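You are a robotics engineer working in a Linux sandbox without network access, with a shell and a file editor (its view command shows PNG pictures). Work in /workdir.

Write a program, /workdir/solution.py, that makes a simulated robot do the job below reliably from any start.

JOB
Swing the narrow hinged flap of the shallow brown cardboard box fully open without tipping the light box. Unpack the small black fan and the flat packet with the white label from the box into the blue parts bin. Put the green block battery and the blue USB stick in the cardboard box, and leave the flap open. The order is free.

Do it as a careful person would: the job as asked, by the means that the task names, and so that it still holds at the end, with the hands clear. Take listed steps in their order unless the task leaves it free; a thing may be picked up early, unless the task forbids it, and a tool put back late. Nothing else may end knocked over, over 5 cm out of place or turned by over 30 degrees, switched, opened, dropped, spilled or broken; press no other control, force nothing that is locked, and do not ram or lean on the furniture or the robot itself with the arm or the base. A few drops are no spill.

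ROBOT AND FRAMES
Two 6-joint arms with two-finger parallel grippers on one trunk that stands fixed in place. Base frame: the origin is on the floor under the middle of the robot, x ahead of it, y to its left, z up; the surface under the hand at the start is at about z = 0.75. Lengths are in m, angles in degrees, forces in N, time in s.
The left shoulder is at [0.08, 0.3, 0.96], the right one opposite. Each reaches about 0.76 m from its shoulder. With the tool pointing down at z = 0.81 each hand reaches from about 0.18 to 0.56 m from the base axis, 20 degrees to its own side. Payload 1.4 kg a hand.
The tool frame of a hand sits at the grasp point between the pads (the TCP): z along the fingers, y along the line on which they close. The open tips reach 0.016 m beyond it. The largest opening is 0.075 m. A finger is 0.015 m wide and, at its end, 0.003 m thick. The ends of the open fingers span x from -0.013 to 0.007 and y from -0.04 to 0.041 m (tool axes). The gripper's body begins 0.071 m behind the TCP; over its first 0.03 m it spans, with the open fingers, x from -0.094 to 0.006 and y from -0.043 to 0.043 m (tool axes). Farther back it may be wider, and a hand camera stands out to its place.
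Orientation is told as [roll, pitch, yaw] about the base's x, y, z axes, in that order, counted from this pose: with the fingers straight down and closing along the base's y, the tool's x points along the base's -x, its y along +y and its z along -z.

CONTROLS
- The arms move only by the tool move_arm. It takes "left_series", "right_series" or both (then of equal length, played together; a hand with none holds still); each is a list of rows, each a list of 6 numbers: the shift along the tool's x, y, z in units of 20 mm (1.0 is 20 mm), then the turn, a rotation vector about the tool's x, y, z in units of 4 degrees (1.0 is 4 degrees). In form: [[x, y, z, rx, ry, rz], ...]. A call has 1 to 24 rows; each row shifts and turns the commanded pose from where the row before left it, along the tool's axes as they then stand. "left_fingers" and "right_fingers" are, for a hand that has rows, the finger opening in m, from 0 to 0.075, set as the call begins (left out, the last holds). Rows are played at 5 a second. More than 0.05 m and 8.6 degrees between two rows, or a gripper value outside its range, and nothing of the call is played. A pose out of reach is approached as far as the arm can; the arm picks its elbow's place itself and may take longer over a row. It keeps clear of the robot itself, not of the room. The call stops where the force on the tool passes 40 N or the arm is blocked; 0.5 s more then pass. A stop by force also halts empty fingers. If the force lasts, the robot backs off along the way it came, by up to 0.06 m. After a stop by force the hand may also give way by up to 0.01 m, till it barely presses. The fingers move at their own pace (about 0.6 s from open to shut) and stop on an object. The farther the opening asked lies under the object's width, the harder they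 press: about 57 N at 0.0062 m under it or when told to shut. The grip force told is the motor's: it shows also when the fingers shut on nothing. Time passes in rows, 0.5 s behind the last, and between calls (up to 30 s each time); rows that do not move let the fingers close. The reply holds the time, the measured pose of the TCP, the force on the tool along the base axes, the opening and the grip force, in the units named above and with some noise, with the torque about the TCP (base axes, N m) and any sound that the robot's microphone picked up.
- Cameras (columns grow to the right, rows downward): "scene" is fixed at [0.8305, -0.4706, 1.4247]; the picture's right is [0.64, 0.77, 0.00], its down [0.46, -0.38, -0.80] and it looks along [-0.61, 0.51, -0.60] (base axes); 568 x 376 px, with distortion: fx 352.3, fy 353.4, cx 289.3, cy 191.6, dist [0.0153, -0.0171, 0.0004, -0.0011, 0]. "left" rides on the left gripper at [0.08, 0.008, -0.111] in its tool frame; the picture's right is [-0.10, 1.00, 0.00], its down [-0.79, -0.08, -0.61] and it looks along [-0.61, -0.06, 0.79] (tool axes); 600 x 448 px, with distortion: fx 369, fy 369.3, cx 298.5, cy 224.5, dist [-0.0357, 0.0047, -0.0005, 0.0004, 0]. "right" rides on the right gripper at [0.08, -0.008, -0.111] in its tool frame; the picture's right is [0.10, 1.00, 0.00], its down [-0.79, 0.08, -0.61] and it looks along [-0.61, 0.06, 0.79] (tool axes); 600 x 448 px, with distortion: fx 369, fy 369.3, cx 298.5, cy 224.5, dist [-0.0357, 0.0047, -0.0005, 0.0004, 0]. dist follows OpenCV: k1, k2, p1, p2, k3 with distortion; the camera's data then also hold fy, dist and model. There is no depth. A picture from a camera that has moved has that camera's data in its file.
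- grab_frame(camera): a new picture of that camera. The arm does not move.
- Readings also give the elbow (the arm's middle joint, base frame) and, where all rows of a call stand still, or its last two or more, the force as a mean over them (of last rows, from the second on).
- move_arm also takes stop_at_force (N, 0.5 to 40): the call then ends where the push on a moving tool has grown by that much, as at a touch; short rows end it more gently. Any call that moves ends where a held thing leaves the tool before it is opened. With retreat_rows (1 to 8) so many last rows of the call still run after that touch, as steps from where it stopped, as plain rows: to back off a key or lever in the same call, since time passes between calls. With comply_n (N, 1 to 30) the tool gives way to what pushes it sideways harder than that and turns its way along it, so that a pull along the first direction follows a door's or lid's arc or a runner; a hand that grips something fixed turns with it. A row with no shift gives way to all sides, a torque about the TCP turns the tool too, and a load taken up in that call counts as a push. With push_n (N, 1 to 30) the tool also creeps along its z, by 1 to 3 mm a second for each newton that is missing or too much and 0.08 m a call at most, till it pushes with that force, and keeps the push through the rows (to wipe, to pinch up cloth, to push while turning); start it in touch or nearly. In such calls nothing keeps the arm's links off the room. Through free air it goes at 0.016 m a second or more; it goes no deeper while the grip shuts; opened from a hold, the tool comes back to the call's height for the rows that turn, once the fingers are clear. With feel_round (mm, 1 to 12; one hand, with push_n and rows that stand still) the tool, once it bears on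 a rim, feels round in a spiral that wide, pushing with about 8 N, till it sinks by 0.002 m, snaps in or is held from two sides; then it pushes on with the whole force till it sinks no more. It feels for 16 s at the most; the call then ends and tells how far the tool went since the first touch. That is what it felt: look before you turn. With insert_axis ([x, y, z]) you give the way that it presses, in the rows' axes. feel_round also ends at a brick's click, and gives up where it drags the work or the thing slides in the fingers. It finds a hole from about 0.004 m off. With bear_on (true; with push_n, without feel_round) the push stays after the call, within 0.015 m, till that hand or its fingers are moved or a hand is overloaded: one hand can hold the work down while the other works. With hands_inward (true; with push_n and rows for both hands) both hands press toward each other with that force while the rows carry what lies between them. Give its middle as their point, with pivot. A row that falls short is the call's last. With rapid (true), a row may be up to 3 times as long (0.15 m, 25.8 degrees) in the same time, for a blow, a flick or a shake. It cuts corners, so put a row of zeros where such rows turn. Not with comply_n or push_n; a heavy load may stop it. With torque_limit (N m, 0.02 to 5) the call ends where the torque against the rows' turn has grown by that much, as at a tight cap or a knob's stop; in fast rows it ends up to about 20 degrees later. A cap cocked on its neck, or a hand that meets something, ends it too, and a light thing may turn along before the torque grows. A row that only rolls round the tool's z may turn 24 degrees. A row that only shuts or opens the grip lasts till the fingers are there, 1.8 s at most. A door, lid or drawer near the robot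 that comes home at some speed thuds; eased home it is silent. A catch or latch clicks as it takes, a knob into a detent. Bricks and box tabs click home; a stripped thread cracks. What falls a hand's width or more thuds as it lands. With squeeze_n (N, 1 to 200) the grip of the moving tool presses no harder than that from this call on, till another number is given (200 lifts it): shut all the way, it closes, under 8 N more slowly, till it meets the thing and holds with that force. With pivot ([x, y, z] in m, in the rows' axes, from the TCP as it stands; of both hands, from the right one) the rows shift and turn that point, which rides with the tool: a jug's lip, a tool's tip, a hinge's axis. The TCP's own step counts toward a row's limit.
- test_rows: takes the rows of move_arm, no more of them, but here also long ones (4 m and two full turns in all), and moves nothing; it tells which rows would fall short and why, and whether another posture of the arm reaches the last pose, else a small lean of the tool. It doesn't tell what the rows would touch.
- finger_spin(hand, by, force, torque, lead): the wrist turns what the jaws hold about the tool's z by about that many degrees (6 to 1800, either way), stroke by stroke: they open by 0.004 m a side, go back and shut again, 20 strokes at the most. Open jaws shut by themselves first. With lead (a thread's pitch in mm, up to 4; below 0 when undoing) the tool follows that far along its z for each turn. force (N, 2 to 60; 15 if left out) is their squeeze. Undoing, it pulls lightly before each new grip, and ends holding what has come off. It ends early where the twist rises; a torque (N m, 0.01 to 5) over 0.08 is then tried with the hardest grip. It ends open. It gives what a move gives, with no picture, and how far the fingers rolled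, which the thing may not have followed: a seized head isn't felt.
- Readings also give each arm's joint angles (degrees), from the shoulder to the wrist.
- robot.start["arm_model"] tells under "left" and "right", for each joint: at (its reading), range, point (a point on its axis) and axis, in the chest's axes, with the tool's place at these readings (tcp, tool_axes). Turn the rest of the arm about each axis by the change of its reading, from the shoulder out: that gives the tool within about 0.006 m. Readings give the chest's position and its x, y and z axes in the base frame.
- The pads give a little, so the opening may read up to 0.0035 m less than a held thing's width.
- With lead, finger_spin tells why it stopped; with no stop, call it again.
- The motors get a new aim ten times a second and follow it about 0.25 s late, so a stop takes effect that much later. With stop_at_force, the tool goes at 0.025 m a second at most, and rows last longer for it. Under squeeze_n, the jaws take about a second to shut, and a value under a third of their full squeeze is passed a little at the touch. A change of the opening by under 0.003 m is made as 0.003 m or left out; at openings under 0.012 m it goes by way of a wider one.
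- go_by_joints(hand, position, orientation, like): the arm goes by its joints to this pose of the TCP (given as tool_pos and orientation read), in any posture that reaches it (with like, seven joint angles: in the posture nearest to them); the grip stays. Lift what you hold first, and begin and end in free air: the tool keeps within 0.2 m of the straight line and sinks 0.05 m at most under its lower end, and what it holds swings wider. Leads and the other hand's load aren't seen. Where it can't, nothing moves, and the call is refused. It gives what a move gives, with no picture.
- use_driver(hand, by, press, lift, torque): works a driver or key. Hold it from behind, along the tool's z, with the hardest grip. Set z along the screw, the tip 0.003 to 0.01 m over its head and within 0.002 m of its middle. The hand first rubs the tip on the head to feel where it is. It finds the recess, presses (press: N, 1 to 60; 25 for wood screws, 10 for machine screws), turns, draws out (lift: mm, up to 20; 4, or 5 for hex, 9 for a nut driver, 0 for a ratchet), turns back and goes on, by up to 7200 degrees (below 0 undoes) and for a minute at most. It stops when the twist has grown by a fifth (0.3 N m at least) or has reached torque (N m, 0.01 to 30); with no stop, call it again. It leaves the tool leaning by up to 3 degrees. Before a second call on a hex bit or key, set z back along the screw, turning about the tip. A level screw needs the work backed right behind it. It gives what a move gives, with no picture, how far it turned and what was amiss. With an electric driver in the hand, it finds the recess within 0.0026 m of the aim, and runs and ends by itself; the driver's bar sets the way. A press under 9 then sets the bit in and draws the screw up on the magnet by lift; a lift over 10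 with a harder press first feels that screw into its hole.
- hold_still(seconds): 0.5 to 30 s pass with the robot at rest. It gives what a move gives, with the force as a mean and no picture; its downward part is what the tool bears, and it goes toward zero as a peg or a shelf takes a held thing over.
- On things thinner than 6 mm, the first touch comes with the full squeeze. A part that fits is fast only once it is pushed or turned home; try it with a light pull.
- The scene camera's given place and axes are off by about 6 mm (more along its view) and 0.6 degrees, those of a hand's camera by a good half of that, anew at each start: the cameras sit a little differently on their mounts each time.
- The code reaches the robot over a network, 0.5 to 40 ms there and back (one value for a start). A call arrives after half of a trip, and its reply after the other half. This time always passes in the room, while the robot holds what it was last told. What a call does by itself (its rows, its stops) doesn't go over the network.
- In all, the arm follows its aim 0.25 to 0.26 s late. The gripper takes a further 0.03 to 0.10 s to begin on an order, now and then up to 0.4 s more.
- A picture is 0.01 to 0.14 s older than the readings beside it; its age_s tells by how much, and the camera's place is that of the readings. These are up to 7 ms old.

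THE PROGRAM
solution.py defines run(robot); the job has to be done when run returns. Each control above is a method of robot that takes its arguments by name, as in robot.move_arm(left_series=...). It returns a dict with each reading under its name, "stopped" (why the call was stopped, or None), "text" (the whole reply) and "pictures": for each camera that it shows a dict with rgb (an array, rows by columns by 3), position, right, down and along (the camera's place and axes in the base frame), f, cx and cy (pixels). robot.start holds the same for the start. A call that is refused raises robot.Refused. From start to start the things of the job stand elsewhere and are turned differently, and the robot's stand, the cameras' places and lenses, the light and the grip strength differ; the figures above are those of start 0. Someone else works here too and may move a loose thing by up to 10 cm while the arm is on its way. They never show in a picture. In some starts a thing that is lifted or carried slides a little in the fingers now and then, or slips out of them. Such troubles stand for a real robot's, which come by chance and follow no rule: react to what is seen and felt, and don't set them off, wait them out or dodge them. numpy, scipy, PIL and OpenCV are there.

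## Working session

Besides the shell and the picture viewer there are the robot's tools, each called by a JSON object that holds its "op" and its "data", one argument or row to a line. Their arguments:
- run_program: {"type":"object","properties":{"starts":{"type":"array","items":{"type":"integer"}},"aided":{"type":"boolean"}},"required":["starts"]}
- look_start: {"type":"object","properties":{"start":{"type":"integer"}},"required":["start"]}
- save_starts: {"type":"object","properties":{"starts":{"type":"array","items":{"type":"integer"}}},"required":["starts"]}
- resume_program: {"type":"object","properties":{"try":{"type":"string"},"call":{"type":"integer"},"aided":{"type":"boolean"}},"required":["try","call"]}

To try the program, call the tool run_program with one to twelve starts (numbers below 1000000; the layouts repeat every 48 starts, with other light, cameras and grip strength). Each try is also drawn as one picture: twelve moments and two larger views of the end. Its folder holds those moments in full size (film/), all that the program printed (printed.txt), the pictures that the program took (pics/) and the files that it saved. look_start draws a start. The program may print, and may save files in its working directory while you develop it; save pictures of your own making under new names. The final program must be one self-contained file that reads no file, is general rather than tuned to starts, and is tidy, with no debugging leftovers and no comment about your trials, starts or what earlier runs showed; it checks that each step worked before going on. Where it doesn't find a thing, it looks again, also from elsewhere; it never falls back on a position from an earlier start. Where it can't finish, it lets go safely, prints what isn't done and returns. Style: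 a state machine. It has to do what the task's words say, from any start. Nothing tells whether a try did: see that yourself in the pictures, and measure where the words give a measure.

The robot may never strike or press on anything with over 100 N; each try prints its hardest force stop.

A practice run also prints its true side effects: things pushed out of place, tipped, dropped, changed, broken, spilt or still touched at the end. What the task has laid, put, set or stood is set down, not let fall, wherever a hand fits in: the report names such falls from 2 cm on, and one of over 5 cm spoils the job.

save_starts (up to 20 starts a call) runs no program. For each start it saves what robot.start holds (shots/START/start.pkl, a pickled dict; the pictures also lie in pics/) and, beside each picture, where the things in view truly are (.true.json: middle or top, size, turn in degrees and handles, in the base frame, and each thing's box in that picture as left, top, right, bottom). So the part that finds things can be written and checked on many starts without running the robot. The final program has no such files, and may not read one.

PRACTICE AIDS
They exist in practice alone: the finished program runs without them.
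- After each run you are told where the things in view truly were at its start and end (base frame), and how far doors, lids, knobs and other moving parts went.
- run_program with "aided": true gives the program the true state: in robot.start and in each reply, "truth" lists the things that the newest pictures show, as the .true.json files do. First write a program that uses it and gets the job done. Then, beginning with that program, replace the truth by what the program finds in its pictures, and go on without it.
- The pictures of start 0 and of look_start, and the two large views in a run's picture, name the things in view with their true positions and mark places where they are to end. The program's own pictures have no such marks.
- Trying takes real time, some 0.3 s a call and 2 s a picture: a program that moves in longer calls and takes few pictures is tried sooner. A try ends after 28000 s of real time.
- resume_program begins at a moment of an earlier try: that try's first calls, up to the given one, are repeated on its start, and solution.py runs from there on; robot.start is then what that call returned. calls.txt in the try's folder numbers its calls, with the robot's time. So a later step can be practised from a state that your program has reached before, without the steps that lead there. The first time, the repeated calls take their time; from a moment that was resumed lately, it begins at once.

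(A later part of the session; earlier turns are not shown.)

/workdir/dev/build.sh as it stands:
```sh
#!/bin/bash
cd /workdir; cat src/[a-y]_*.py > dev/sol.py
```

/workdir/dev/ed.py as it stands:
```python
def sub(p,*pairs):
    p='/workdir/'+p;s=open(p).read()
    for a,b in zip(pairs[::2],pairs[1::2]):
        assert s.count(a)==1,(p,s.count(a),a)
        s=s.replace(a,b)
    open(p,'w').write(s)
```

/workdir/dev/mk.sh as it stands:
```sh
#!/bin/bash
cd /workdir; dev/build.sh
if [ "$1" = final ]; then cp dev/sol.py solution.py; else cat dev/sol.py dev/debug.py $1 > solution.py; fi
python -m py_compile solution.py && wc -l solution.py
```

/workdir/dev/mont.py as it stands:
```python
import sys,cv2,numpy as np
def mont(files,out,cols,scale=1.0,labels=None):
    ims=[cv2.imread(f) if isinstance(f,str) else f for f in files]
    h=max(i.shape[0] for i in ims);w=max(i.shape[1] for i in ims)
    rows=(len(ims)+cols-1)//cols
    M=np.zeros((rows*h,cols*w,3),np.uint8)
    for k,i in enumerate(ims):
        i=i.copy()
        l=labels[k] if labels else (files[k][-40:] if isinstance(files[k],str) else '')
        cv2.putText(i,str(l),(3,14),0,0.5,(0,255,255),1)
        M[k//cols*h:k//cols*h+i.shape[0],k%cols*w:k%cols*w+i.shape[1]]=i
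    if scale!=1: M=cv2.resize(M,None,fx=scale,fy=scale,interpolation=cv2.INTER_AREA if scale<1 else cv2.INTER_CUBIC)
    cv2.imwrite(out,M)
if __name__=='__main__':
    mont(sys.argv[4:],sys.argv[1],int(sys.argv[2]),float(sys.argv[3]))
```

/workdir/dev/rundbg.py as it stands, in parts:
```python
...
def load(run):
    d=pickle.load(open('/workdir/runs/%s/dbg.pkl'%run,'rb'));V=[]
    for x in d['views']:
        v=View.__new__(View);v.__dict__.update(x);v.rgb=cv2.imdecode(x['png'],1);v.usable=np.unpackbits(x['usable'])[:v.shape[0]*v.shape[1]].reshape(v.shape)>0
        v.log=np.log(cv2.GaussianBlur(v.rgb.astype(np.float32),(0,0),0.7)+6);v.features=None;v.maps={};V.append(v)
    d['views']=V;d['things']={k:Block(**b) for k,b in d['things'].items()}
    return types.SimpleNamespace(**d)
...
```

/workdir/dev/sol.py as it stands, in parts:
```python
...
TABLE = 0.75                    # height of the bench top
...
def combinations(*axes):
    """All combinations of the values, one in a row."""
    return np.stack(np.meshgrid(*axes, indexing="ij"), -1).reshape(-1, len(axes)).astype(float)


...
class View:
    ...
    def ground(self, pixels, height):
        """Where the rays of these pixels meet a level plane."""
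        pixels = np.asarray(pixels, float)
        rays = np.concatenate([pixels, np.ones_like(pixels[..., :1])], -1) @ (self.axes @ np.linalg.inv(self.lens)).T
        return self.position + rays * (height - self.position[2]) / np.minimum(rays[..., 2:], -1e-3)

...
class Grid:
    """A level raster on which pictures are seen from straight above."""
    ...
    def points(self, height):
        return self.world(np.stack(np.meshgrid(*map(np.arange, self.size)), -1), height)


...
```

```bash
cd /workdir; cat src/d_finding.py src/c_calibration.py; cat dev/debug.py
```

```text
# ---------------------------------------------------------------- finding things

BOX_SIZE = (0.21, 0.155, 0.03)          # x runs along the hinge, y from the hinge to the opposite wall
BIN_SIZE = (0.235, 0.148, 0.125)
FLOOR = 0.004                           # thickness of either one's bottom
HINGE = np.array([0.0, -0.079, 0.014])  # in the box's frame
FLAP_SHUT, FLAP_OPEN = rad(13), rad(203)
FLAP_ENDS = np.array([[-0.095, 0.032], [0.105, 0.052]])     # place along the hinge, and width there
HUB = 0.0118                            # radius of the fan's label
BENCH = np.array([[0.1, -0.65], [0.75, 0.6]])               # where things are searched for

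# What each item looks like: its colour, and its body's size in each way that it can rest.
ITEMS = {"fan": ("dark", [(0.06, 0.06, 0.025), (0.06, 0.025, 0.06)]),
         "packet": ("white", [(0.055, 0.045, 0.012)]),
         "battery": ("green", [(0.026, 0.018, 0.045), (0.045, 0.026, 0.018), (0.045, 0.018, 0.026)]),
         "stick": ("blue", [(0.044, 0.018, 0.009), (0.044, 0.009, 0.018)])}


def ramp(value, middle, width):
    return np.clip(0.5 + (value - middle) / width, 0, 1)


def colour_map(view, colour):
    """How surely each pixel has this colour, judged against the bench's own."""
    if not view.maps:
        red, green, blue = cv2.split(view.log - view.bench)
        light, bluish, greenish = (red + green + blue) / 3, blue - red, green - (red + blue) / 2
        view.maps = {
            "blue": ramp(bluish, 0.74, 0.16),
            "green": ramp(greenish, 0.11, 0.08) * ramp(bluish, 0.75, -0.1) * ramp(light, -1.7, 0.2),
            "dark": ramp(light, -0.8, -0.3) * ramp(bluish, 0.85, -0.2) * ramp(bluish, 0.0, 0.2),
            "white": ramp(light, -0.2, 0.2) * ramp(bluish, 0.24, 0.16) * ramp(bluish, 0.8, -0.1),
            "wood": (ramp(bluish, 0.17, -0.1) * ramp(bluish, -0.55, 0.1) * ramp(np.abs(greenish), 0.09, -0.04)
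                     * ramp(light, -1.2, 0.2))}
    return view.maps[colour]


def blobs(view, colour, length):
    """The colour's patches, filled in, less those too long for a thing of this length."""
    if (colour, length) not in view.maps:
        scale = view.lens[0, 0] / (view.position[2] - TABLE)
        found = colour_map(view, colour) * view.usable
        found = cv2.morphologyEx(found, cv2.MORPH_CLOSE, disc(max(1, round(0.0015 * scale))))
        if colour == "dark":                        # dark things run into shadows and cables
            gaps, _ = ndimage.label(found < 0.5)
            found[(np.bincount(gaps.ravel()) < (0.035 * scale) ** 2)[gaps] & (gaps > 0)] = 1
        else:
            solid = np.zeros(view.shape, np.uint8)
            for outline in cv2.findContours(np.uint8(found > 0.4), cv2.RETR_EXTERNAL, cv2.CHAIN_APPROX_SIMPLE)[0]:
                spread = cv2.minAreaRect(view.ground(outline[:, 0], TABLE + 0.03)[:, :2].astype(np.float32))[1]
                if length > 0.1 or max(spread) < length + 0.045:
                    cv2.fillConvexPoly(solid, cv2.convexHull(outline), 1)
            found = np.maximum(found * cv2.dilate(solid, disc(1)), cv2.erode(solid, disc(1)))
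        view.maps[colour, length] = found
    return view.maps[colour, length]


def visible(view, grid, height, screens):
    """Where the view shows this level plane, given upright blocks that stand in the way."""
    seen = grid.warp(view, view.usable.astype(np.uint8), height)
    seen[(grid.points(height) - view.position) @ view.axes[:, 2] < 0.02] = 0
    for block in screens:
        corners = block.corners()
        if corners[:, 2].max() > height:
            rise = np.clip(corners[:, 2:], height, view.position[2] - 0.02) - view.position[2]
            shadow = grid.pixel(view.position + (corners - view.position) * (height - view.position[2]) / rise)
            cv2.fillConvexPoly(seen, cv2.convexHull(np.round(shadow).astype(np.int32)), 0)
    return seen > 0


def merged(views, maps, known):
    """One map from those of several views, the near ones counting most; zero where nothing is seen."""
    weights = np.array([(view.position[2] - TABLE) ** -2 for view in views], np.float32)[:, None, None]
    return (weights * np.multiply(maps, known)).sum(0) / np.maximum((weights * known).sum(0), weights.min())


def footprint(views, grid, colour, length, heights, screens):
    """1 where both the foot and the top of an upright thing would fall on its colour; -1 on bare ground."""
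    maps, known = [], []
    for view in views:
        thing = blobs(view, colour, length)
        bare = sum(colour_map(view, other) for other in ("wood", "blue", "white") if other != colour)
        seen = np.array([visible(view, grid, height, screens) for height in heights])
        thing, bare = (seen * [grid.warp(view, image, height) for height in heights]
                       for image in (thing, np.minimum(bare, 1 - thing)))
        maps.append(thing.min(0) - bare.max(0))
        known.append(seen.all(0) | (maps[-1] < -0.5))
    return merged(views, maps, known)


def best_match(grid, layers, reach, yaws, near, within):
    """The score, place and yaw at which patterns fit their maps best; if asked, within reach of a place.

    A layer is a function that gives the map on a grid, and one that gives the pattern at level points.
    """
    half = np.ceil(reach / grid.step) * grid.step
    points = Grid([-half, -half], [half - 1e-9, half - 1e-9], grid.step).points(0.0)
    maps = [evidence(grid).astype(np.float32) for evidence, _ in layers]
    away = 0.0 if near is None else norm(grid.points(0.0)[..., :2] - near[:2])
    far = np.float32(0.04 * np.tanh(away / 0.02) + (away > within))
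    best = -np.inf, None, None
    for yaw in yaws:
        kernels = np.array([pattern(points @ spin(yaw), grid.step) for _, pattern in layers], np.float32)
        scores = sum(cv2.filter2D(image, -1, kernel, borderType=cv2.BORDER_CONSTANT)
                     for image, kernel in zip(maps, kernels / np.abs(kernels).sum()))
        _, score, _, pixel = cv2.minMaxLoc(scores - far)
        if score > best[0]:
            best = score, grid.world(pixel, TABLE)[:2], yaw
    return best


def search(layers, reach, steps, turns, near, within):
    """Match coarsely over the bench, or about a place, and then finely."""
    area = BENCH if near is None else near[:2] + np.array([[-1], [1]]) * (reach + within)
    spacing = min(rad(12), 3 * steps[0] / reach)
    _, place, yaw = best_match(Grid(*area, steps[0]), layers, reach, np.arange(*turns, spacing), near, within)
    grid = Grid(place - reach - 3 * steps[0], place + reach + 3 * steps[0], steps[1])
    return best_match(grid, layers, reach, yaw + np.linspace(-1.2, 1.2, 13) * spacing, near, within)


def patch(points, size, step):
    """One inside a rectangle about the origin, zero outside it."""
    return ramp(np.abs(points[..., :2]), np.array(size[:2]) / 2, -step).prod(-1)


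def hub_layer(views, height, screens):
    """The round white label amid the fan's dark blades."""
    def evidence(grid):
        maps = [grid.warp(view, colour_map(view, "white") - colour_map(view, "dark"), height) for view in views]
        return merged(views, maps, [visible(view, grid, height, screens) for view in views])

    def pattern(points, step):
        label, blades = (ramp(norm(points), radius, -step) for radius in (HUB, 1.5 * HUB))
        return label / label.sum() - (blades - label) / (blades - label).sum()

    return evidence, pattern


def find_upright(views, colour, size, foot, screens, near=None, within=0.12, hub=False):
    """The best place for an upright cuboid of this colour, and a score of up to 1."""
    ring, reach = 0.005 + 0.04 * size[0], norm(np.array(size[:2])) / 2 + 0.015
    heights = [foot + size[2]] if colour == "white" else [foot, foot + size[2]]     # only the label is white

    def pattern(points, step):
        body = patch(points, size, step)
        around = patch(points, np.add(size, 2 * ring), step) - body
        return body / body.sum() - around / around.sum()

    layers = [(lambda grid: footprint(views, grid, colour, max(size), heights, screens), pattern)]
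    if hub:
        layers.append(hub_layer(views, heights[-1], screens))
    steps = (0.005, 0.001) if size[0] > 0.1 else (0.002, 0.0005)
    score, place, yaw = search(layers, reach, steps, (0, np.pi), near, within)
    return Block.upright(place, yaw, size, foot), score


def relief(views, grid, height):
    """From -1 to 1: how much brighter than its surroundings each spot of cardboard or wood is."""
    maps, known = [], []
    for view in views:
        wood = (grid.warp(view, colour_map(view, "wood"), height) > 0.5) & visible(view, grid, height, [])
        light = grid.warp(view, view.log.mean(2), height)
        around, weight = (cv2.GaussianBlur(image, (0, 0), 0.005 / grid.step)
                          for image in (light * wood, wood.astype(np.float32)))
        maps.append(np.tanh((light - around / np.maximum(weight, 0.01)) / 0.06))
        known.append(wood)
    return merged(views, maps, known)


def edge(points, start, end, step):
    """A pattern that is bright to the right of a line, and dark to its left."""
    run = np.subtract(end, start)
    along = (points[..., :2] - np.add(start, end) / 2) @ run / norm(run)
    across = (points[..., :2] - start) @ [run[1], -run[0]] / norm(run)
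    width = 0.0015 + step / 2
    return (np.abs(along) < norm(run) / 2) * across / width * np.exp(-(across / width) ** 2 / 2)


def flap_edge(angle):
    """The ends of the flap's free edge in the box's frame."""
    return HINGE + np.c_[FLAP_ENDS[:, 0], np.outer(FLAP_ENDS[:, 1], [np.cos(angle), np.sin(angle)])]


def edge_layer(views, height, corners):
    return (lambda grid: relief(views, grid, height),
            lambda points, step: sum(edge(points, start, end, step) for start, end in zip(corners, corners[1:])))


def find_box(views, near=None, within=0.12, yaw=None):
    """The box, by the bright rim around its shaded inside, and a score of up to 1.

    The shut flap's edge tells its sides apart; given a rough yaw, the flap is left out.
    """
    rim = [(0.1005, -0.03), (0.1005, 0.0745), (-0.1005, 0.0745), (-0.1005, -0.06)]
    layers = [edge_layer(views, TABLE + BOX_SIZE[2], rim)]
    if yaw is None:
        ends = flap_edge(FLAP_SHUT)
        layers.append(edge_layer(views, TABLE + BOX_SIZE[2] / 2 + ends[:, 2].mean(), ends[:, :2]))
    turns = (0, 2 * np.pi) if yaw is None else (yaw - rad(40), yaw + rad(40))
    score, place, yaw = search(layers, 0.135, (0.002, 0.001), turns, near, within)
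    return Block.upright(place, yaw, BOX_SIZE), score


def flap_fits(view, box, angles):
    """For each angle of the flap, how much of its free edge shows as a step in the picture's brightness."""
    ends = box.world([flap_edge(angle) for angle in angles])
    line = view.project(np.linspace(ends[:, 0], ends[:, 1], 44, axis=1)[:, 3:-3])
    across = (line[:, -1] - line[:, 0])[:, ::-1] * [1, -1]
    across = (across / norm(across)[:, None])[:, None]
    light = view.log.mean(2)
    seen = lookup(view.usable, line) > 0.5
    fits = []
    for shift in (-2, -1, 0, 1, 2):
        far, near, near_too, far_too = (lookup(light, line + (shift + side) * across) for side in (-4.5, -1.5, 1.5, 4.5))
        step = near_too - near - (near - far + far_too - near_too) / 2       # soft shadows don't count
        fits.append(np.abs((np.tanh(step / 0.05) * seen).sum(1)) / np.maximum(seen.sum(1), 20) - 0.03 * abs(shift))
    return np.max(fits, 0)


def flap_angle(views, box, trust):
    """The flap's angle that the views agree on. Lying open, its edge is faint, so that angle gets some trust."""
    angles = np.arange(FLAP_SHUT, FLAP_OPEN + 0.01, rad(5))
    fits = []
    for view in views:
        _, across, above = box.local(view.position) - HINGE
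        edge_on = np.abs(angles - np.arctan2(above, across)) < rad(22)      # the edge then merges with the rim
        fits.append(np.where(edge_on, 0.7, flap_fits(view, box, angles)))
    return angles[np.argmax(np.min(fits, 0) + trust * (angles > FLAP_OPEN - rad(12)))]


# ---------------------------------------------------------------- calibration
# The motors' readings miss the true joint angles by a constant amount. These amounts, the
# cameras' mounts and the scene camera's pose are found from points matched between pictures.

FINGERTIPS = np.array([[0.005, -0.039, TIP], [0.005, 0.039, TIP]])


def seat_camera(arm, views):
    """Correct the hand camera's place by where it sees the open fingertips."""
    place, axes = arm.mount
    lens = views[0].lens

    def expected(origin):
        seen = (FINGERTIPS - origin) @ axes @ lens.T
        return seen[:, :2] / seen[:, 2:]

    found, zoom, reach = [], 4, 24
    for pixel in expected(place):
        window = np.array([[zoom, 0, zoom * (reach - pixel[0])], [0, zoom, zoom * (reach - pixel[1])]])
        light = np.max([cv2.warpAffine(view.rgb[..., 0], window, (2 * zoom * reach,) * 2) for view in views], 0)
        labels, _ = ndimage.label(light < (np.percentile(light, 3) + np.percentile(light, 70)) / 2)
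        rows, columns = np.nonzero(labels == np.bincount(labels[-1], minlength=2)[1:].argmax() + 1)
        if not len(rows) or rows.min() < zoom:
            return False
        found.append(pixel + np.array([columns[rows < rows.min() + 2 * zoom].mean(), rows.min()]) / zoom - reach)
    fit = optimize.least_squares(lambda mm: np.r_[(expected(place + mm / 1000) - found).ravel(), mm / 3], np.zeros(3))
    if np.abs(fit.fun).max() > 4:
        return False
    arm.mount = place + fit.x / 1000, axes
    return True


def describe(view, middle):
    """SIFT points of the picture as seen from above: places, pixels, turns and descriptors."""
    height = TABLE + 0.01
    reach = 0.45 if view.angles is None else 1.5 * (view.position[2] - TABLE)
    middle = middle if view.angles is None else view.position + 0.4 * reach * view.axes[:, 2]
    grid = Grid(middle - reach, middle + reach, 0.0016 if view.angles is None else 0.0008)
    grey = grid.warp(view, cv2.cvtColor(view.rgb, cv2.COLOR_RGB2GRAY), height)
    mask = cv2.erode(grid.warp(view, view.usable.astype(np.uint8), height), disc(4))
    sift = cv2.SIFT_create(1200, contrastThreshold=0.015, edgeThreshold=8, enable_precise_upscale=True)
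    keys, marks = sift.detectAndCompute(grey, mask)
    if marks is None:
        keys, marks = [], np.zeros((0, 128), np.float32)
    places = grid.world(np.reshape([key.pt for key in keys], (-1, 2)), height)
    return places, view.project(places), np.array([key.angle for key in keys]), np.sqrt(marks / marks.sum(1)[:, None])


def match(first, second):
    """Index pairs of the points that two pictures share."""
    (place_a, _, angle_a, mark_a), (place_b, _, angle_b, mark_b) = first.features, second.features
    if min(len(place_a), len(place_b)) < 8:
        return np.zeros((2, 0), int)
    cost = 2 - 2 * mark_a @ mark_b.T
    for axis in range(2):
        cost[np.abs(place_a[:, None, axis] - place_b[:, axis]) > 0.08] = 4
    a, b = np.arange(len(place_a)), cost.argmin(1)
    best, runner_up = np.partition(cost, 1, axis=1)[:, :2].T
    good = (best < np.minimum(0.6 * runner_up, 0.25)) & (cost.argmin(0)[b] == a)
    good &= np.abs((angle_a - angle_b[b] + 180) % 360 - 180) < 25
    a, b = a[good], b[good]
    if len(a) >= 8:
        _, agree = cv2.findHomography(place_a[a, :2], place_b[b, :2], cv2.RANSAC, 0.007)
        if agree is not None and agree.sum() >= 7:
            return np.array([a, b])[:, agree[:, 0] > 0]
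    return np.zeros((2, 0), int)


def track(views):
    """Points shared between the pictures: their places, and the view, point and pixel of each sighting."""
    starts = np.cumsum([0] + [len(view.features[0]) for view in views])
    links = np.hstack([match(views[i], views[j]) + starts[[i, j], None]
                       for i, j in itertools.combinations(range(len(views)), 2)])
    graph = sparse.coo_matrix((np.ones(links.shape[1]), links), shape=(starts[-1],) * 2)
    labels = connected_components(graph, directed=False)[1]
    used = np.unique(links)
    _, first, point = np.unique(labels[used], return_index=True, return_inverse=True)
    places, pixels = (np.vstack([view.features[k] for view in views])[used] for k in (0, 1))
    return places[first], np.searchsorted(starts, used, "right") - 1, point, pixels


def bench_spots(views, avoid):
    """Spots of the bench top, each at the height at which its grain agrees best between the pictures."""
    places = np.array([view.position for view in views])
    grid = Grid(places.min(0) - 0.16, places.max(0) + 0.2, 0.0012)
    spots = grid.points(TABLE)
    grains, masks = [], []
    for view in views:
        grey = np.log(view.rgb.sum(2, dtype=np.float32) + 10)
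        grains.append(np.clip(cv2.GaussianBlur(grey, (0, 0), 1.2) - cv2.GaussianBlur(grey, (0, 0), 4), -0.012, 0.012))
        bare = cv2.erode((woody(view) & view.usable).astype(np.uint8), disc(12))
        near = norm(spots - view.position) < 1.7 * (view.position[2] - TABLE)
        masks.append((grid.warp(view, bare, TABLE) > 0) & near & ~avoid.covers(spots))
    count = np.sum(masks, 0, dtype=np.float32)
    cells = tuple(n // 60 for n in grid.size)

    def mean(image):
        return cv2.resize(image.astype(np.float32), cells, interpolation=cv2.INTER_AREA)

    heights = TABLE + np.arange(-0.021, 0.0211, 0.0015)
    agreement = []
    for height in heights:
        seen = np.array([grid.warp(view, grain, height) * mask for view, grain, mask in zip(views, grains, masks)])
        own = (seen ** 2).sum(0)
        agreement.append(mean(seen.sum(0) ** 2 - own) / (mean((count - 1) * own) + 1e-9))
    agreement = np.array(agreement)
    weight = mean(count * (count - 1))
    middle = mean(spots * (count * (count - 1))[..., None]) / (weight[..., None] + 1e-9)
    found = []
    for row, column in zip(*np.nonzero(weight > 1.0)):
        curve = agreement[:, row, column]
        k = curve.argmax()
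        if 0 < k < len(curve) - 1 and curve[k] > np.median(curve) + 0.1:
            before, peak, after = curve[k - 1:k + 2]
            between = (after - before) / (2 * (2 * peak - before - after) + 1e-9)
            found.append([*middle[row, column, :2], heights[k] + 0.0015 * between])
    return np.reshape(found, (-1, 3))


class Calibration:
    """Bundle adjustment of the arms' and the scene camera's errors."""

    ARM_SPREAD = np.r_[rad([1.5, 1, 1, 2, 2, 5]), [0.002] * 3, rad([0.35] * 3)]     # joints, shoulder, mount
    VIEW_SPREAD = np.r_[[0.0007] * 3, rad([0.12] * 3)]                              # play in the joints
    SCENE_SPREAD = np.r_[[0.01] * 3, rad([1.0] * 3)]

    def __init__(self, arms, views):
        self.arms = [arm for arm in arms if any(view.camera == arm.name for view in views)]
        self.views = views
        self.mounts = [arm.mount for arm in self.arms]
        self.spread = np.concatenate([self.ARM_SPREAD] * len(self.arms) + [
            self.SCENE_SPREAD if view.angles is None else self.VIEW_SPREAD for view in views])
        self.errors = np.zeros(len(self.spread))        # in units of the spread

    def poses(self, errors):
        """Give the arms these errors, and return the cameras' poses."""
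        values = errors * self.spread
        positions, axes = (np.array([view.told[k] for view in self.views]) for k in (0, 1))
        middle = FINGERTIPS.mean(0)
        for k, (arm, (place, view_axes)) in enumerate(zip(self.arms, self.mounts)):
            arm.zero, arm.shift, tilt = np.split(values[12 * k:12 * k + 12], [6, 9])
            arm.mount = middle + turn(tilt) @ (place - middle), turn(tilt) @ view_axes
            own = [i for i, view in enumerate(self.views) if view.camera == arm.name]
            positions[own], axes[own] = arm.camera(np.array([self.views[i].angles for i in own]))
        play = values[12 * len(self.arms):].reshape(-1, 6)
        return positions + play[:, :3], turn(play[:, 3:]) @ axes

    def slopes(self):
        """How the poses change with the errors."""
        positions, axes = self.poses(self.errors)
        slopes = np.diag(self.spread)[12 * len(self.arms):]
        for k in range(12 * len(self.arms)):
            moved, turned = self.poses(self.errors + 1e-3 * np.eye(len(self.errors))[k])
            slopes[:, k] = np.c_[moved - positions, rotvec(turned @ axes.transpose(0, 2, 1))].ravel() / 1e-3
        return slopes

    def adjust(self, points, seen_by, point, pixels, on_bench, tolerances):
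        """Robust Gauss-Newton steps; returns the points and each sighting's miss in pixels."""
        lenses = np.array([view.lens for view in self.views])[seen_by]
        rows = np.arange(2 * len(point)).reshape(-1, 2, 1)

        def blocks(values, index, count):
            width = values.shape[2]
            at = np.broadcast_arrays(rows, (width * index)[:, None, None] + np.arange(width))
            return sparse.csr_matrix((values.ravel(), (at[0].ravel(), at[1].ravel())), (rows.size, width * count))

        for tolerance in tolerances:
            slopes = self.slopes()
            positions, axes = self.poses(self.errors)
            rays = points[point] - positions[seen_by]
            optics = lenses @ axes[seen_by].transpose(0, 2, 1)
            seen = apply(optics, rays)
            image = seen[:, :2] / seen[:, 2:]
            miss = norm(image - pixels)
            weight = 1.5 / np.sqrt(1 + (miss / tolerance) ** 2)
            by_point = (optics[:, :2] - image[..., None] * optics[:, 2:]) * (weight / seen[:, 2])[:, None, None]
            by_pose = blocks(np.dstack([-by_point, np.cross(by_point, rays[:, None])]), seen_by, len(self.views))
            residual = ((image - pixels) * weight[:, None]).ravel()
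            lift = points[:, 2] - TABLE
            pull = np.where(on_bench, 1 / (0.001 ** 2 + (lift / tolerance) ** 2), 0.0)
            own = np.tile(np.eye(3) * 100.0, (len(points), 1, 1))
            own[:, 2, 2] += pull
            np.add.at(own, point, by_point.transpose(0, 2, 1) @ by_point)
            inverse = sparse.bsr_matrix((np.linalg.inv(own), np.arange(len(points)), np.arange(len(points) + 1)))
            by_point = blocks(by_point, point, len(points))
            coupling = by_pose.T @ by_point
            point_slope = by_point.T @ residual + np.outer(pull * lift, UP).ravel()
            normal = slopes.T @ (by_pose.T @ by_pose - coupling @ inverse @ coupling.T).toarray() @ slopes
            slope = slopes.T @ (by_pose.T @ residual - coupling @ (inverse @ point_slope)) + self.errors
            step = -np.linalg.solve(normal + np.eye(len(normal)), slope)
            self.errors = self.errors + step
            points = points - (inverse @ (point_slope + coupling.T @ (slopes @ step))).reshape(-1, 3)
        for view, position, view_axes in zip(self.views, *self.poses(self.errors)):
            view.position, view.axes = position, view_axes
        return points, miss

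    def run(self, box):
        """Calibrate, and tell whether enough points agree."""
        for view in self.views:
            view.features = view.features or describe(view, box.centre)
        points, seen_by, point, pixels = track(self.views)
        if len(points) < 30:
            return False
        tolerances = np.r_[np.geomspace(20, 0.8, 10), 0.8, 0.8]
        points, miss = self.adjust(points, seen_by, point, pixels, np.zeros(len(points), bool), tolerances)
        hands = [k for k, view in enumerate(self.views) if view.angles is not None]
        spots = bench_spots([self.views[k] for k in hands], box.grown(0.035))
        sightings = [(k, len(points) + n, self.views[k].project(spot)) for n, spot in enumerate(spots) for k in hands
                     if lookup(self.views[k].usable, self.views[k].project([spot]))[0] > 0.5]
        if len(spots) < 3:
            return False
        more = [np.concatenate([old, new]) for old, new in zip((seen_by, point, pixels), zip(*sightings))]
        on_bench = np.arange(len(points) + len(spots)) >= len(points)
        points, miss = self.adjust(np.vstack([points, spots]), *more, on_bench, np.r_[np.geomspace(10, 0.8, 6), 0.8])
        agreeing = np.bincount(more[0][miss < 1.5], minlength=len(self.views))
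        self.report = (agreeing, np.median(miss), np.round((points[on_bench, 2] - TABLE) * 1000, 1))
        return all(sum(count >= 20 for count, view in zip(agreeing, self.views) if view.camera == arm.name) >= 4
                   for arm in self.arms)




# ================================================================ development only
import pickle as _pk, time as _tm, os as _os
_log=open('log.txt','w',buffering=1);_views=[];_moves=[];_J=[None];_truth={}
_N=dict(fan='spare case fan',packet='screw packet',battery='block battery',stick='usb stick',box='open mailer box',bin='blue parts bin')
_clock=[0.0,0]
_t0=_tm.time()
def _p(*a): print('%4.0f/%.0f #%d'%(_clock[0],_tm.time()-_t0,_clock[1]),*a,file=_log)
def _f(v,n=0): return '['+' '.join(('%.'+str(n)+'f')%x for x in np.ravel(v))+']'
class _Robot:
    def __init__(s,r): s.r=r;s.start=r.start;s.Refused=r.Refused;s.note(r.start)
    def note(s,o):
        _clock[0]=o.get('clock',_clock[0]);s.last=o
        for t in o.get('truth') or []:
            if 'centre' in t: _truth[t['name']]=t
    def __getattr__(s,k):
        def f(**kw):
            if _clock[0]>1000 or _clock[1]>700: raise SystemExit('cut off')
            _clock[1]+=1;o=getattr(s.r,k)(**kw);s.note(o)
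            if k=='move_arm':
                _moves.append((kw,{x:o[x] for x in o if x not in('pictures','text','truth')}))
                odd={x:o[x] for x in o if 'sound' in x or 'reach' in x or 'heard' in x}
                if o['stopped'] or odd: _p('   !!',o['stopped'],odd)
            return o
        return f
_play=Hand.play
def _play2(s,path,*a,**o):
    r=_play(s,path,*a,**o);p,R=s.pose(s.now);d=p-s.pose(path[-1])[0];l=s.robot.last
    _p('    play',s.name[0],len(path),_f(p*1000),'miss',_f(d*1000,1),'w%.1f'%(s.width*1000),'F',_f(l[s.name+'_contact_force']),{k:round(v,3) for k,v in o.items()} or '');return r
Hand.play=_play2
_toned=Job.toned
def _toned2(s,v):
    _toned(s,v);v.n=len(_views);_views.append(v);_p('    view',v.n,v.camera)
    if s.surveyed:
        for k in range(len(_views)): _views[k]=_pack(_views[k])
    return v
def _pack(v):
    if isinstance(v,dict): return v
    return dict({k:getattr(v,k) for k in 'camera angles opening lens shape position axes told bench n'.split()},png=cv2.imencode('.png',v.rgb)[1],usable=np.packbits(v.usable))
Job.toned=_toned2
_search=Bench.search
def _search2(s,name,views,last,*a):
    b,sc=_search(s,name,views,last,*a);t=_truth.get(_N[name]);e=''
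    if t: e='err '+_f((b.centre-t['centre'])*1000)
    _p('  stay' if a else '  see',name,[v.n for v in views][:3],'%.2f'%sc,_f(b.centre*1000),'yaw %.0f'%np.degrees(b.yaw),_f(b.size*1000),e,'moved '+_f((b.centre-last.centre)[:2]*1000) if last else '');return b,sc
Bench.search=_search2
_ff=flap_fits
def flap_fits(v,b,A):
    f=_ff(v,b,A);r=b.local(v.position)-HINGE;_p('  fits dir%4.0f'%np.degrees(np.arctan2(r[2],r[1])),''.join(' 123456789#'[int(np.clip(x,0,1)*10)] for x in f));return f
def _wrap(name):
    f=getattr(Job,name)
    def g(s,*a,**k):
        _J[0]=s;_p(name.upper(),s.task,*[x for x in a if isinstance(x,str)]);t=_tm.process_time()
        try: r=f(s,*a,**k)
        except Trouble as e: _p('TROUBLE',e);raise
        if name=='plan':
            g_=s.grasp;p,R=g_.hand.pose(g_.path[0]);_p('  plan',g_.hand.name,'->',s.goal,'cost %.1f lean %.0f roll %.0f open %.0f'%(g_.cost,np.degrees(np.arccos(-R[2,2])),np.degrees(g_.path[0][5]),g_.opening*1000),'cpu %.1f'%(_tm.process_time()-t))
        if name=='check_flap': _p('  flap %.0f'%np.degrees(s.bench.flap))
        if name=='carry': _p('  release cost %.1f'%s.release.cost,_f(s.release.item.centre*1000))
        if name=='calibrate':
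            for h in(s.left,s.right): _p('  cal',h.name,_f(np.degrees(h.zero),1),_f(h.shift*1000,1),'mount',_f((h.mount[0]-h.told_mount[0])*1000,1))
            _p('  box',_f(s.bench.things['box'].centre*1000),'%.1f'%np.degrees(s.bench.things['box'].yaw),'cpu %.1f'%(_tm.process_time()-t))
        return r
    setattr(Job,name,g)
for _n in 'survey calibrate open_flap shift_box check_flap let_go plan approach pick carry place recover inspect leave find'.split(): _wrap(_n)
def _save():
    j=_J[0];keep='camera angles opening lens shape position axes told bench n'.split()
    _pk.dump(dict(views=[_pack(v) for v in _views],
        things={k:vars(b) for k,b in j.bench.things.items()},bare=j.bench.bare,hands={h.name:(h.zero,h.shift,h.mount) for h in(j.left,j.right)},scene=j.scene_pose,moves=_moves,start={x:v for x,v in j.robot.start.items() if x not in('pictures','text')}),open('dbg.pkl','wb'))
def run(robot):
    try: Job(_Robot(robot)).run()
    finally:
        _save();import resource;_p('peak MB',resource.getrusage(0).ru_maxrss//1024,'cpu %.0f'%_tm.process_time())
```

```bash
cd /workdir; grep -n "#10[0-9] \|#110 \|#11[1-2] " runs/018_start15/log.txt | cut -c1-170 | head -60; ls runs/018_start15 runs/018_start15/film
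```

```text
167: 273/514 #100     view 35 scene
168: 273/515 #100   see battery [35] 0.77 [446 -31 772] yaw 49 [26 18 45] err [3 -10 -2] moved [1 -0]
169: 273/516 #100   see bin [35] 0.18 [365 192 812] yaw 94 [235 148 125] err [3 -13 0] moved [0 0]
170: 273/517 #100   see box [35] 0.57 [513 -185 765] yaw 1 [210 155 30] err [-2 -10 0] moved [3 1]
171: 273/517 #100   see packet [35] 0.85 [515 -162 760] yaw 0 [55 45 12] err [0 -7 0] moved [2 3]
172: 273/517 #100   see stick [35] 0.27 [403 16 754] yaw 165 [44 18 9] err [11 -8 0] moved [1 1]
173: 273/521 #101     view 36 left
174: 273/522 #101   see bin [36, 35] 0.35 [366 193 812] yaw 88 [235 148 125] err [4 -12 0] moved [1 1]
175: 273/522 #101   release cost 3.1 [368 238 766]
176: 273/522 #101 PLACE fan
177: 278/525 #102     play l 6 [366 252 921] miss [-1.7 0.4 -0.5] w60.2 F [0 -2 -1] 
178: 281/528 #103    !! stopped in row 7 (left hand): the held thing left the tool; the commanded pose is now the measured one {'heard': 'thud'}
179: 281/528 #103     play l 14 [370 252 866] miss [1.4 0.4 54.0] w10.4 F [2 0 1] 
180: 281/528 #103 TROUBLE the left hand was stopped: stopped in row 7 (left hand): the held thing left the tool; the commanded pose is now the measured one
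181: 281/528 #103 RECOVER fan
182: 285/532 #105     play l 9 [369 252 929] miss [-0.3 -0.1 -1.1] w0.0 F [-0 0 -2] 
183: 286/533 #106     play l 2 [369 252 931] miss [-0.3 -0.3 0.7] w75.0 F [1 0 -1] {'left_fingers': 0.075}
184: 286/533 #106 APPROACH fan
185: 286/533 #106 FIND fan fan
186: 291/537 #107     play l 22 [273 425 959] miss [-3.3 -0.3 -1.2] w75.0 F [2 1 -1] 
187: 291/539 #108     view 37 scene
188: 291/546 #108   see fan [37] 0.35 [435 -286 762] yaw 4 [60 60 25] err [62 -534 -4] 
189: 298/551 #109     play l 12 [384 271 947] miss [3.5 1.2 1.3] w75.0 F [-4 -1 -1] 
190: 298/552 #110     view 38 left
191: 298/559 #110   see fan [38] 0.84 [375 239 766] yaw 163 [60 60 25] err [2 -9 0] 
192: 298/559 #110 PLAN fan
193: 298/564 #110 TROUBLE no hand can take it where it lies
194: 298/564 #110 TROUBLE no hand can take it where it lies
195: 298/564 #110 RECOVER fan
196: 307/570 #111 APPROACH packet
197: 307/570 #111 PLAN packet
198: 307/573 #111   plan right -> bin cost 2.4 lean 0 roll 102 open 75 cpu 2.4
199: 312/577 #112     play l 12 [278 424 960] miss [1.3 -0.8 0.3] w75.0 F [4 2 2] 
runs/018_start15:
calls.txt
dbg.pkl
film
film.png
log.txt
pics
printed.txt
solution.py

runs/018_start15/film:
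00_0s.png
01_19s.png
02_68s.png
03_88s.png
04_162s.png
05_190s.png
06_246s.png
07_291s.png
08_367s.png
09_424s.png
10_483s.png
11_518s.png
```

```bash
cd /workdir; awk '/OPEN_FLAP/{p=1} /APPROACH/{p=0} p' runs/018_start14/log.txt | cut -c1-170 | grep -v "view \|fits dir"; grep "  box \|cal " runs/018_start14/log.txt; python - <<'E'
import json,glob
t=json.load(open(glob.glob('shots/14/pics/*scene.true.json')[0])) if glob.glob('shots/14/pics/*scene.true.json') else None
print(glob.glob('shots/14/*')+glob.glob('shots/14/pics/*'))
for x in (t if isinstance(t,list) else t.get('things',[])):
    if 'box' in x['name'] or 'lead' in x['name'] or 'usb' in x['name']: print(x)
E
```

```text
  89/251 #42 OPEN_FLAP flap
 117/291 #43     play r 8 [231 -470 909] miss [1.0 -0.5 -0.4] w75.0 F [-2 4 -1] 
 117/295 #44   see box [18] 0.53 [226 -419 765] yaw -45 [210 155 30] err [-14 -2 0] moved [-1 2]
 117/295 #44   see packet [18] 0.93 [242 -407 760] yaw 133 [55 45 12] err [-13 -4 0] moved [-1 -1]
 117/295 #44 SHIFT_BOX flap
 120/299 #45     play r 2 [231 -470 909] miss [-0.2 -0.4 -0.3] w34.3 F [-1 1 -1] {'right_fingers': 0.034}
 122/303 #46     play r 10 [307 -394 892] miss [0.1 0.4 1.6] w34.3 F [3 -2 0] 
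 122/306 #47   see box [19] 0.27 [225 -417 765] yaw -44 [210 155 30] err [-15 -0 0] moved [-1 2]
 125/310 #48     play r 9 [306 -395 819] miss [-0.9 -0.5 -1.4] w34.3 F [0 -1 2] 
 127/314 #49     play r 8 [306 -393 793] miss [-0.5 1.2 0.6] w34.3 F [-1 -0 2] 
 130/318 #50     play r 9 [307 -394 781] miss [0.7 0.3 1.1] w34.3 F [1 -1 2] 
 133/323 #51     play r 2 [306 -392 779] miss [-0.6 2.1 -1.0] w2.7 F [-0 -0 0] {'right_fingers': 0.0, 'squeeze_n': 15}
 136/336 #52     play r 15 [271 -389 780] miss [-0.3 1.6 -0.4] w2.7 F [2 -2 -1] 
 138/337 #53     play r 2 [271 -390 780] miss [0.1 0.4 -0.1] w33.8 F [1 -1 -1] {'right_fingers': 0.034}
 140/341 #54     play r 11 [271 -390 879] miss [-0.4 -0.3 -1.0] w33.8 F [0 0 -2] 
 141/343 #55     play r 2 [271 -390 880] miss [0.1 -0.7 0.2] w74.7 F [1 0 -2] {'right_fingers': 0.075}
 141/343 #55 OPEN_FLAP flap
 144/347 #56     play r 9 [223 -473 910] miss [1.7 -0.7 -1.1] w74.7 F [-3 3 -0] 
 144/348 #57   see box [20] 0.36 [200 -440 765] yaw -28 [210 155 30] err [-16 -3 0] moved [-3 -1]
 144/349 #57   see packet [20] 0.91 [213 -422 760] yaw 151 [55 45 12] err [-13 -3 0] moved [-1 0]
 150/358 #58     play r 2 [223 -474 910] miss [-0.1 -1.0 -0.2] w0.0 F [-3 2 -0] {'right_fingers': 0.0, 'squeeze_n': 30}
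 152/363 #59     play r 11 [245 -440 878] miss [-0.3 0.2 1.3] w0.0 F [4 -1 -1] 
 152/366 #61   see box [21, 22] 0.40 [204 -443 765] yaw -27 [210 155 30] err [-12 -6 0] moved [4 -3]
 156/369 #62     play r 10 [230 -469 796] miss [0.2 0.7 -0.8] w0.0 F [1 1 3] 
 158/372 #63     play r 8 [227 -473 779] miss [-0.8 0.3 0.4] w0.0 F [1 0 2] 
 160/374 #64     play r 8 [219 -489 779] miss [-0.6 0.2 0.4] w0.0 F [3 0 -2] 
 165/386 #65     play r 24 [184 -554 784] miss [-1.3 -0.6 0.7] w0.0 F [1 0 2] 
 168/389 #66     play r 10 [199 -528 893] miss [0.1 -1.0 0.2] w0.0 F [-1 -1 -3] 
 169/390 #67     play r 2 [200 -528 894] miss [0.4 -1.4 1.4] w74.7 F [-1 -0 -2] {'right_fingers': 0.075}
 169/390 #67 CHECK_FLAP flap
 172/393 #68     play r 10 [207 -469 920] miss [-0.5 -0.2 -0.3] w74.7 F [-2 0 -0] 
 172/394 #69   see box [23] 0.36 [201 -438 765] yaw -27 [210 155 30] err [-15 -1 0] moved [1 2]
 176/399 #70     play r 13 [240 -405 915] miss [0.6 -0.8 0.1] w74.7 F [-4 0 -1] 
 176/402 #71   see fan [23, 24] 0.68 [176 -474 766] yaw 153 [60 60 25] err [-13 -4 0] moved [1 -0]
 176/403 #71   see packet [23, 24] 0.86 [214 -423 760] yaw 151 [55 45 12] err [-12 -4 0] moved [0 -0]
 176/403 #71   flap 198
 176/403 #71 SHIFT_BOX flap
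 180/408 #72     play r 2 [240 -405 915] miss [0.0 -0.3 -0.0] w33.8 F [0 1 0] {'right_fingers': 0.034}
 182/410 #73     play r 10 [270 -391 890] miss [-0.4 0.3 0.3] w33.8 F [3 -0 -1] 
 182/412 #74   see box [25] 0.28 [206 -442 765] yaw -27 [210 155 30] err [-10 -5 0] moved [5 -4]
 185/415 #75     play r 9 [270 -391 819] miss [-0.5 -0.4 -1.0] w33.8 F [-0 1 2] 
 187/419 #76     play r 8 [270 -390 793] miss [-0.5 1.4 0.7] w33.8 F [-0 -0 2] 
 190/422 #77     play r 9 [270 -390 781] miss [-0.4 1.1 0.6] w33.8 F [-0 -0 2] 
 193/428 #78     play r 2 [269 -388 779] miss [-1.7 2.7 -0.9] w2.7 F [-2 0 1] {'right_fingers': 0.0, 'squeeze_n': 15}
 198/445 #79     play r 24 [347 -412 781] miss [0.4 -0.0 0.7] w2.7 F [-3 2 1] 
 199/448 #80     play r 2 [347 -412 781] miss [0.3 -0.0 0.9] w33.8 F [-4 3 1] {'right_fingers': 0.034}
 202/451 #81     play r 11 [345 -412 881] miss [-1.3 -0.5 0.8] w33.8 F [-0 1 -3] 
 203/452 #82     play r 2 [346 -413 881] miss [-0.8 -0.9 1.3] w75.0 F [-0 0 -3] {'right_fingers': 0.075}
 203/452 #82 CHECK_FLAP flap
 206/456 #83     play r 9 [257 -450 921] miss [0.3 -0.6 1.0] w75.0 F [-2 2 -1] 
 206/459 #84   see box [26] 0.46 [262 -425 765] yaw -56 [210 155 30] err [-14 -4 0] moved [-1 -5]
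 211/465 #85     play r 19 [297 -417 944] miss [-0.6 0.8 0.5] w75.0 F [4 -2 -0] 
 211/469 #86   see fan [26, 27] 0.70 [223 -443 766] yaw 125 [60 60 25] err [-14 -6 0] moved [-0 -3]
 211/469 #86   see packet [26, 27] 0.89 [280 -415 760] yaw 122 [55 45 12] err [-14 -5 0] moved [-1 -3]
 211/469 #86   flap 193
  89/251 #42   cal left [-0.7 0.2 0.7 -1.0 0.2 0.2] [-0.9 -2.2 1.2] mount [-0.4 -5.9 4.5]
  89/251 #42   cal right [-0.2 0.2 0.1 2.1 -2.1 -2.5] [0.8 2.6 1.0] mount [2.6 -1.7 -0.8]
  89/251 #42   box [227 -421 765] -43.7 cpu 27.8
['shots/14/start.pkl', 'shots/14/pics', 'shots/14/pics/000_scene.png', 'shots/14/pics/000_left.json', 'shots/14/pics/000_left.png', 'shots/14/pics/000_scene.json', 'shots/14/pics/000_scene.true.json', 'shots/14/pics/000_right.true.json', 'shots/14/pics/000_right.png', 'shots/14/pics/000_left.true.json', 'shots/14/pics/000_right.json']
{'name': 'open mailer box', 'top': [0.24, -0.417, 0.754], 'size': [0.14, 0.196], 'yaw': -135.0}
{'name': 'usb stick', 'centre': [0.339, -0.304, 0.754], 'size': [0.058, 0.018, 0.009], 'yaw': -142.0, 'tilt': 0, 'foot_top_z': [0.75, 0.759], 'box': [226, 202, 247, 223]}
{'name': 'grey network lead', 'centre': [0.322, -0.686, 0.755], 'corners': [[0.469, -0.588, 0.76], [0.469, -0.588, 0.76], [0.147, -0.678, 0.764], [0.154, -0.682, 0.762]], 'top_z': 0.764, 'box': [167, 84, 266, 134]}
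{'name': 'grey network lead', 'centre': [0.3, -0.634, 0.757], 'corners': [[0.456, -0.575, 0.76], [0.456, -0.575, 0.76], [0.155, -0.661, 0.766], [0.163, -0.665, 0.764]], 'top_z': 0.766, 'box': [172, 91, 266, 137]}
{'name': 'grey network lead', 'centre': [0.306, -0.6, 0.756], 'corners': [[0.44, -0.57, 0.759], [0.444, -0.563, 0.76], [0.169, -0.633, 0.77], [0.175, -0.639, 0.769]], 'top_z': 0.77, 'box': [177, 97, 272, 139]}
{'name': 'grey network lead', 'centre': [0.298, -0.576, 0.755], 'corners': [[0.428, -0.558, 0.759], [0.431, -0.55, 0.76], [0.176, -0.62, 0.762], [0.182, -0.626, 0.762]], 'top_z': 0.762, 'box': [183, 102, 273, 142]}
{'name': 'usb plug', 'centre': [0.15, -0.549, 0.754], 'size': [0.031, 0.014, 0.008], 'yaw': 160.0, 'tilt': 0, 'foot_top_z': [0.75, 0.758], 'box': [280, 120, 296, 126]}
{'name': 'video lead', 'centre': [0.028, -0.782, 0.794], 'corners': [[0.211, -0.75, 0.769], [0.212, -0.695, 0.852], [-0.256, -0.861, 0.78], [-0.238, -0.896, 0.825]], 'top_z': 0.959, 'box': [248, 30, 271, 77]}
```

```bash
cd /workdir; cat dev/rundbg.py; ls dev; free -m
```

```text
import sys,pickle,types
sys.path.insert(0,'/workdir/dev')
from sol import *
from mont import mont
def load(run):
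    d=pickle.load(open('/workdir/runs/%s/dbg.pkl'%run,'rb'));V=[]
    for x in d['views']:
        v=View.__new__(View);v.__dict__.update(x);v.rgb=cv2.imdecode(x['png'],1);v.usable=np.unpackbits(x['usable'])[:v.shape[0]*v.shape[1]].reshape(v.shape)>0
        v.log=np.log(cv2.GaussianBlur(v.rgb.astype(np.float32),(0,0),0.7)+6);v.features=None;v.maps={};V.append(v)
    d['views']=V;d['things']={k:Block(**b) for k,b in d['things'].items()}
    return types.SimpleNamespace(**d)
def bgr(v): return np.ascontiguousarray(v.rgb[...,::-1])
def draw(im,v,b,c=(0,0,255)):
    p=v.project(b.corners())
    for i in range(8):
        for k in (1,2,4):
            if not i&k: cv2.line(im,tuple(np.int32(np.clip(p[i],-3000,3000)*16)),tuple(np.int32(np.clip(p[i|k],-3000,3000)*16)),c,1,16,4)
    return im
def top(v,c,half=(0.2,0.2),step=0.0008,h=TABLE+0.01):
    g=Grid(np.array(c[:2])-half,np.array(c[:2])+half,step);return np.ascontiguousarray(g.warp(v,bgr(v),h)[::-1])
if __name__=='__main__':
    d=load(sys.argv[1]);n=list(map(int,sys.argv[2:]));mont([bgr(d.views[k]) for k in n],'/workdir/v/a.png',3 if len(n)!=4 else 2,1,n)
__pycache__
binshape.py
boxtest.py
build.sh
caltest.py
camerr.py
colstat.py
crop.py
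debug.py
ed.py
findtest.py
fitkin.py
gview.py
handtest.py
lag.py
lagfit.py
layout.py
lib0.py
mapshow.py
mk.sh
mont.py
plantest.py
reliefshow.py
rundbg.py
runsum.sh
scores.py
sfm.py
shape.py
sol.py
summ.py
summ2.py
t1.py
t2.py
t3.py
tips.py
woodtest.py
x_flap.py
x_lag.py
               total        used        free      shared  buff/cache   available
Mem:            3984         344        3631          13         237        3639
Swap:              0           0           0
```

```bash
cd /workdir; export OMP_NUM_THREADS=1; python - <<'E'
import sys;sys.path.insert(0,'dev')
from ed import sub
sub('src/c_calibration.py','''    middle = middle if view.angles is None else view.position + 0.4 * reach * view.axes[:, 2]
    grid = Grid(middle - reach, middle + reach, 0.0016 if view.angles is None else 0.0008)
''','''    middle = middle if view.angles is None else view.position + 0.4 * reach * view.axes[:, 2]
    shown = view.ground(combinations([0, view.shape[1]], [0, view.shape[0]]), height)
    low, high = np.clip([shown.min(0), shown.max(0)], middle - reach, middle + reach)
    grid = Grid(low, high, 0.0016 if view.angles is None else 0.0008)
''')
sub('src/c_calibration.py','''        self.report = (agreeing, np.median(miss), np.round((points[on_bench, 2] - TABLE) * 1000, 1))
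''','')
E
dev/build.sh; python dev/memtest.py 018_start15;  python dev/memtest.py 018_start14
```

```text
import peak 91 now 92 cpu 0.7
load peak 391 now 226 cpu 1.7
describe peak 500 now 296 cpu 7.9
[471, 437, 585, 596, 598, 350, 503, 541, 784, 378, 874, 682, 782, 449, 317, 1106]
track peak 500 now 299 cpu 9.0
spots peak 500 now 264 cpu 13.8
31
box peak 500 now 280 cpu 18.2
import peak 92 now 92 cpu 0.7
load peak 350 now 199 cpu 1.6
describe peak 425 now 235 cpu 7.5
[322, 515, 327, 345, 547, 529, 364, 548, 592, 673, 743, 770, 863, 925, 669, 779]
track peak 425 now 241 cpu 8.7
spots peak 425 now 240 cpu 12.9
20
box peak 425 now 279 cpu 17.1
```

```bash
cd /workdir; dev/mk.sh; wc -l solution.py
```

```text
1876 solution.py
1876 solution.py
```

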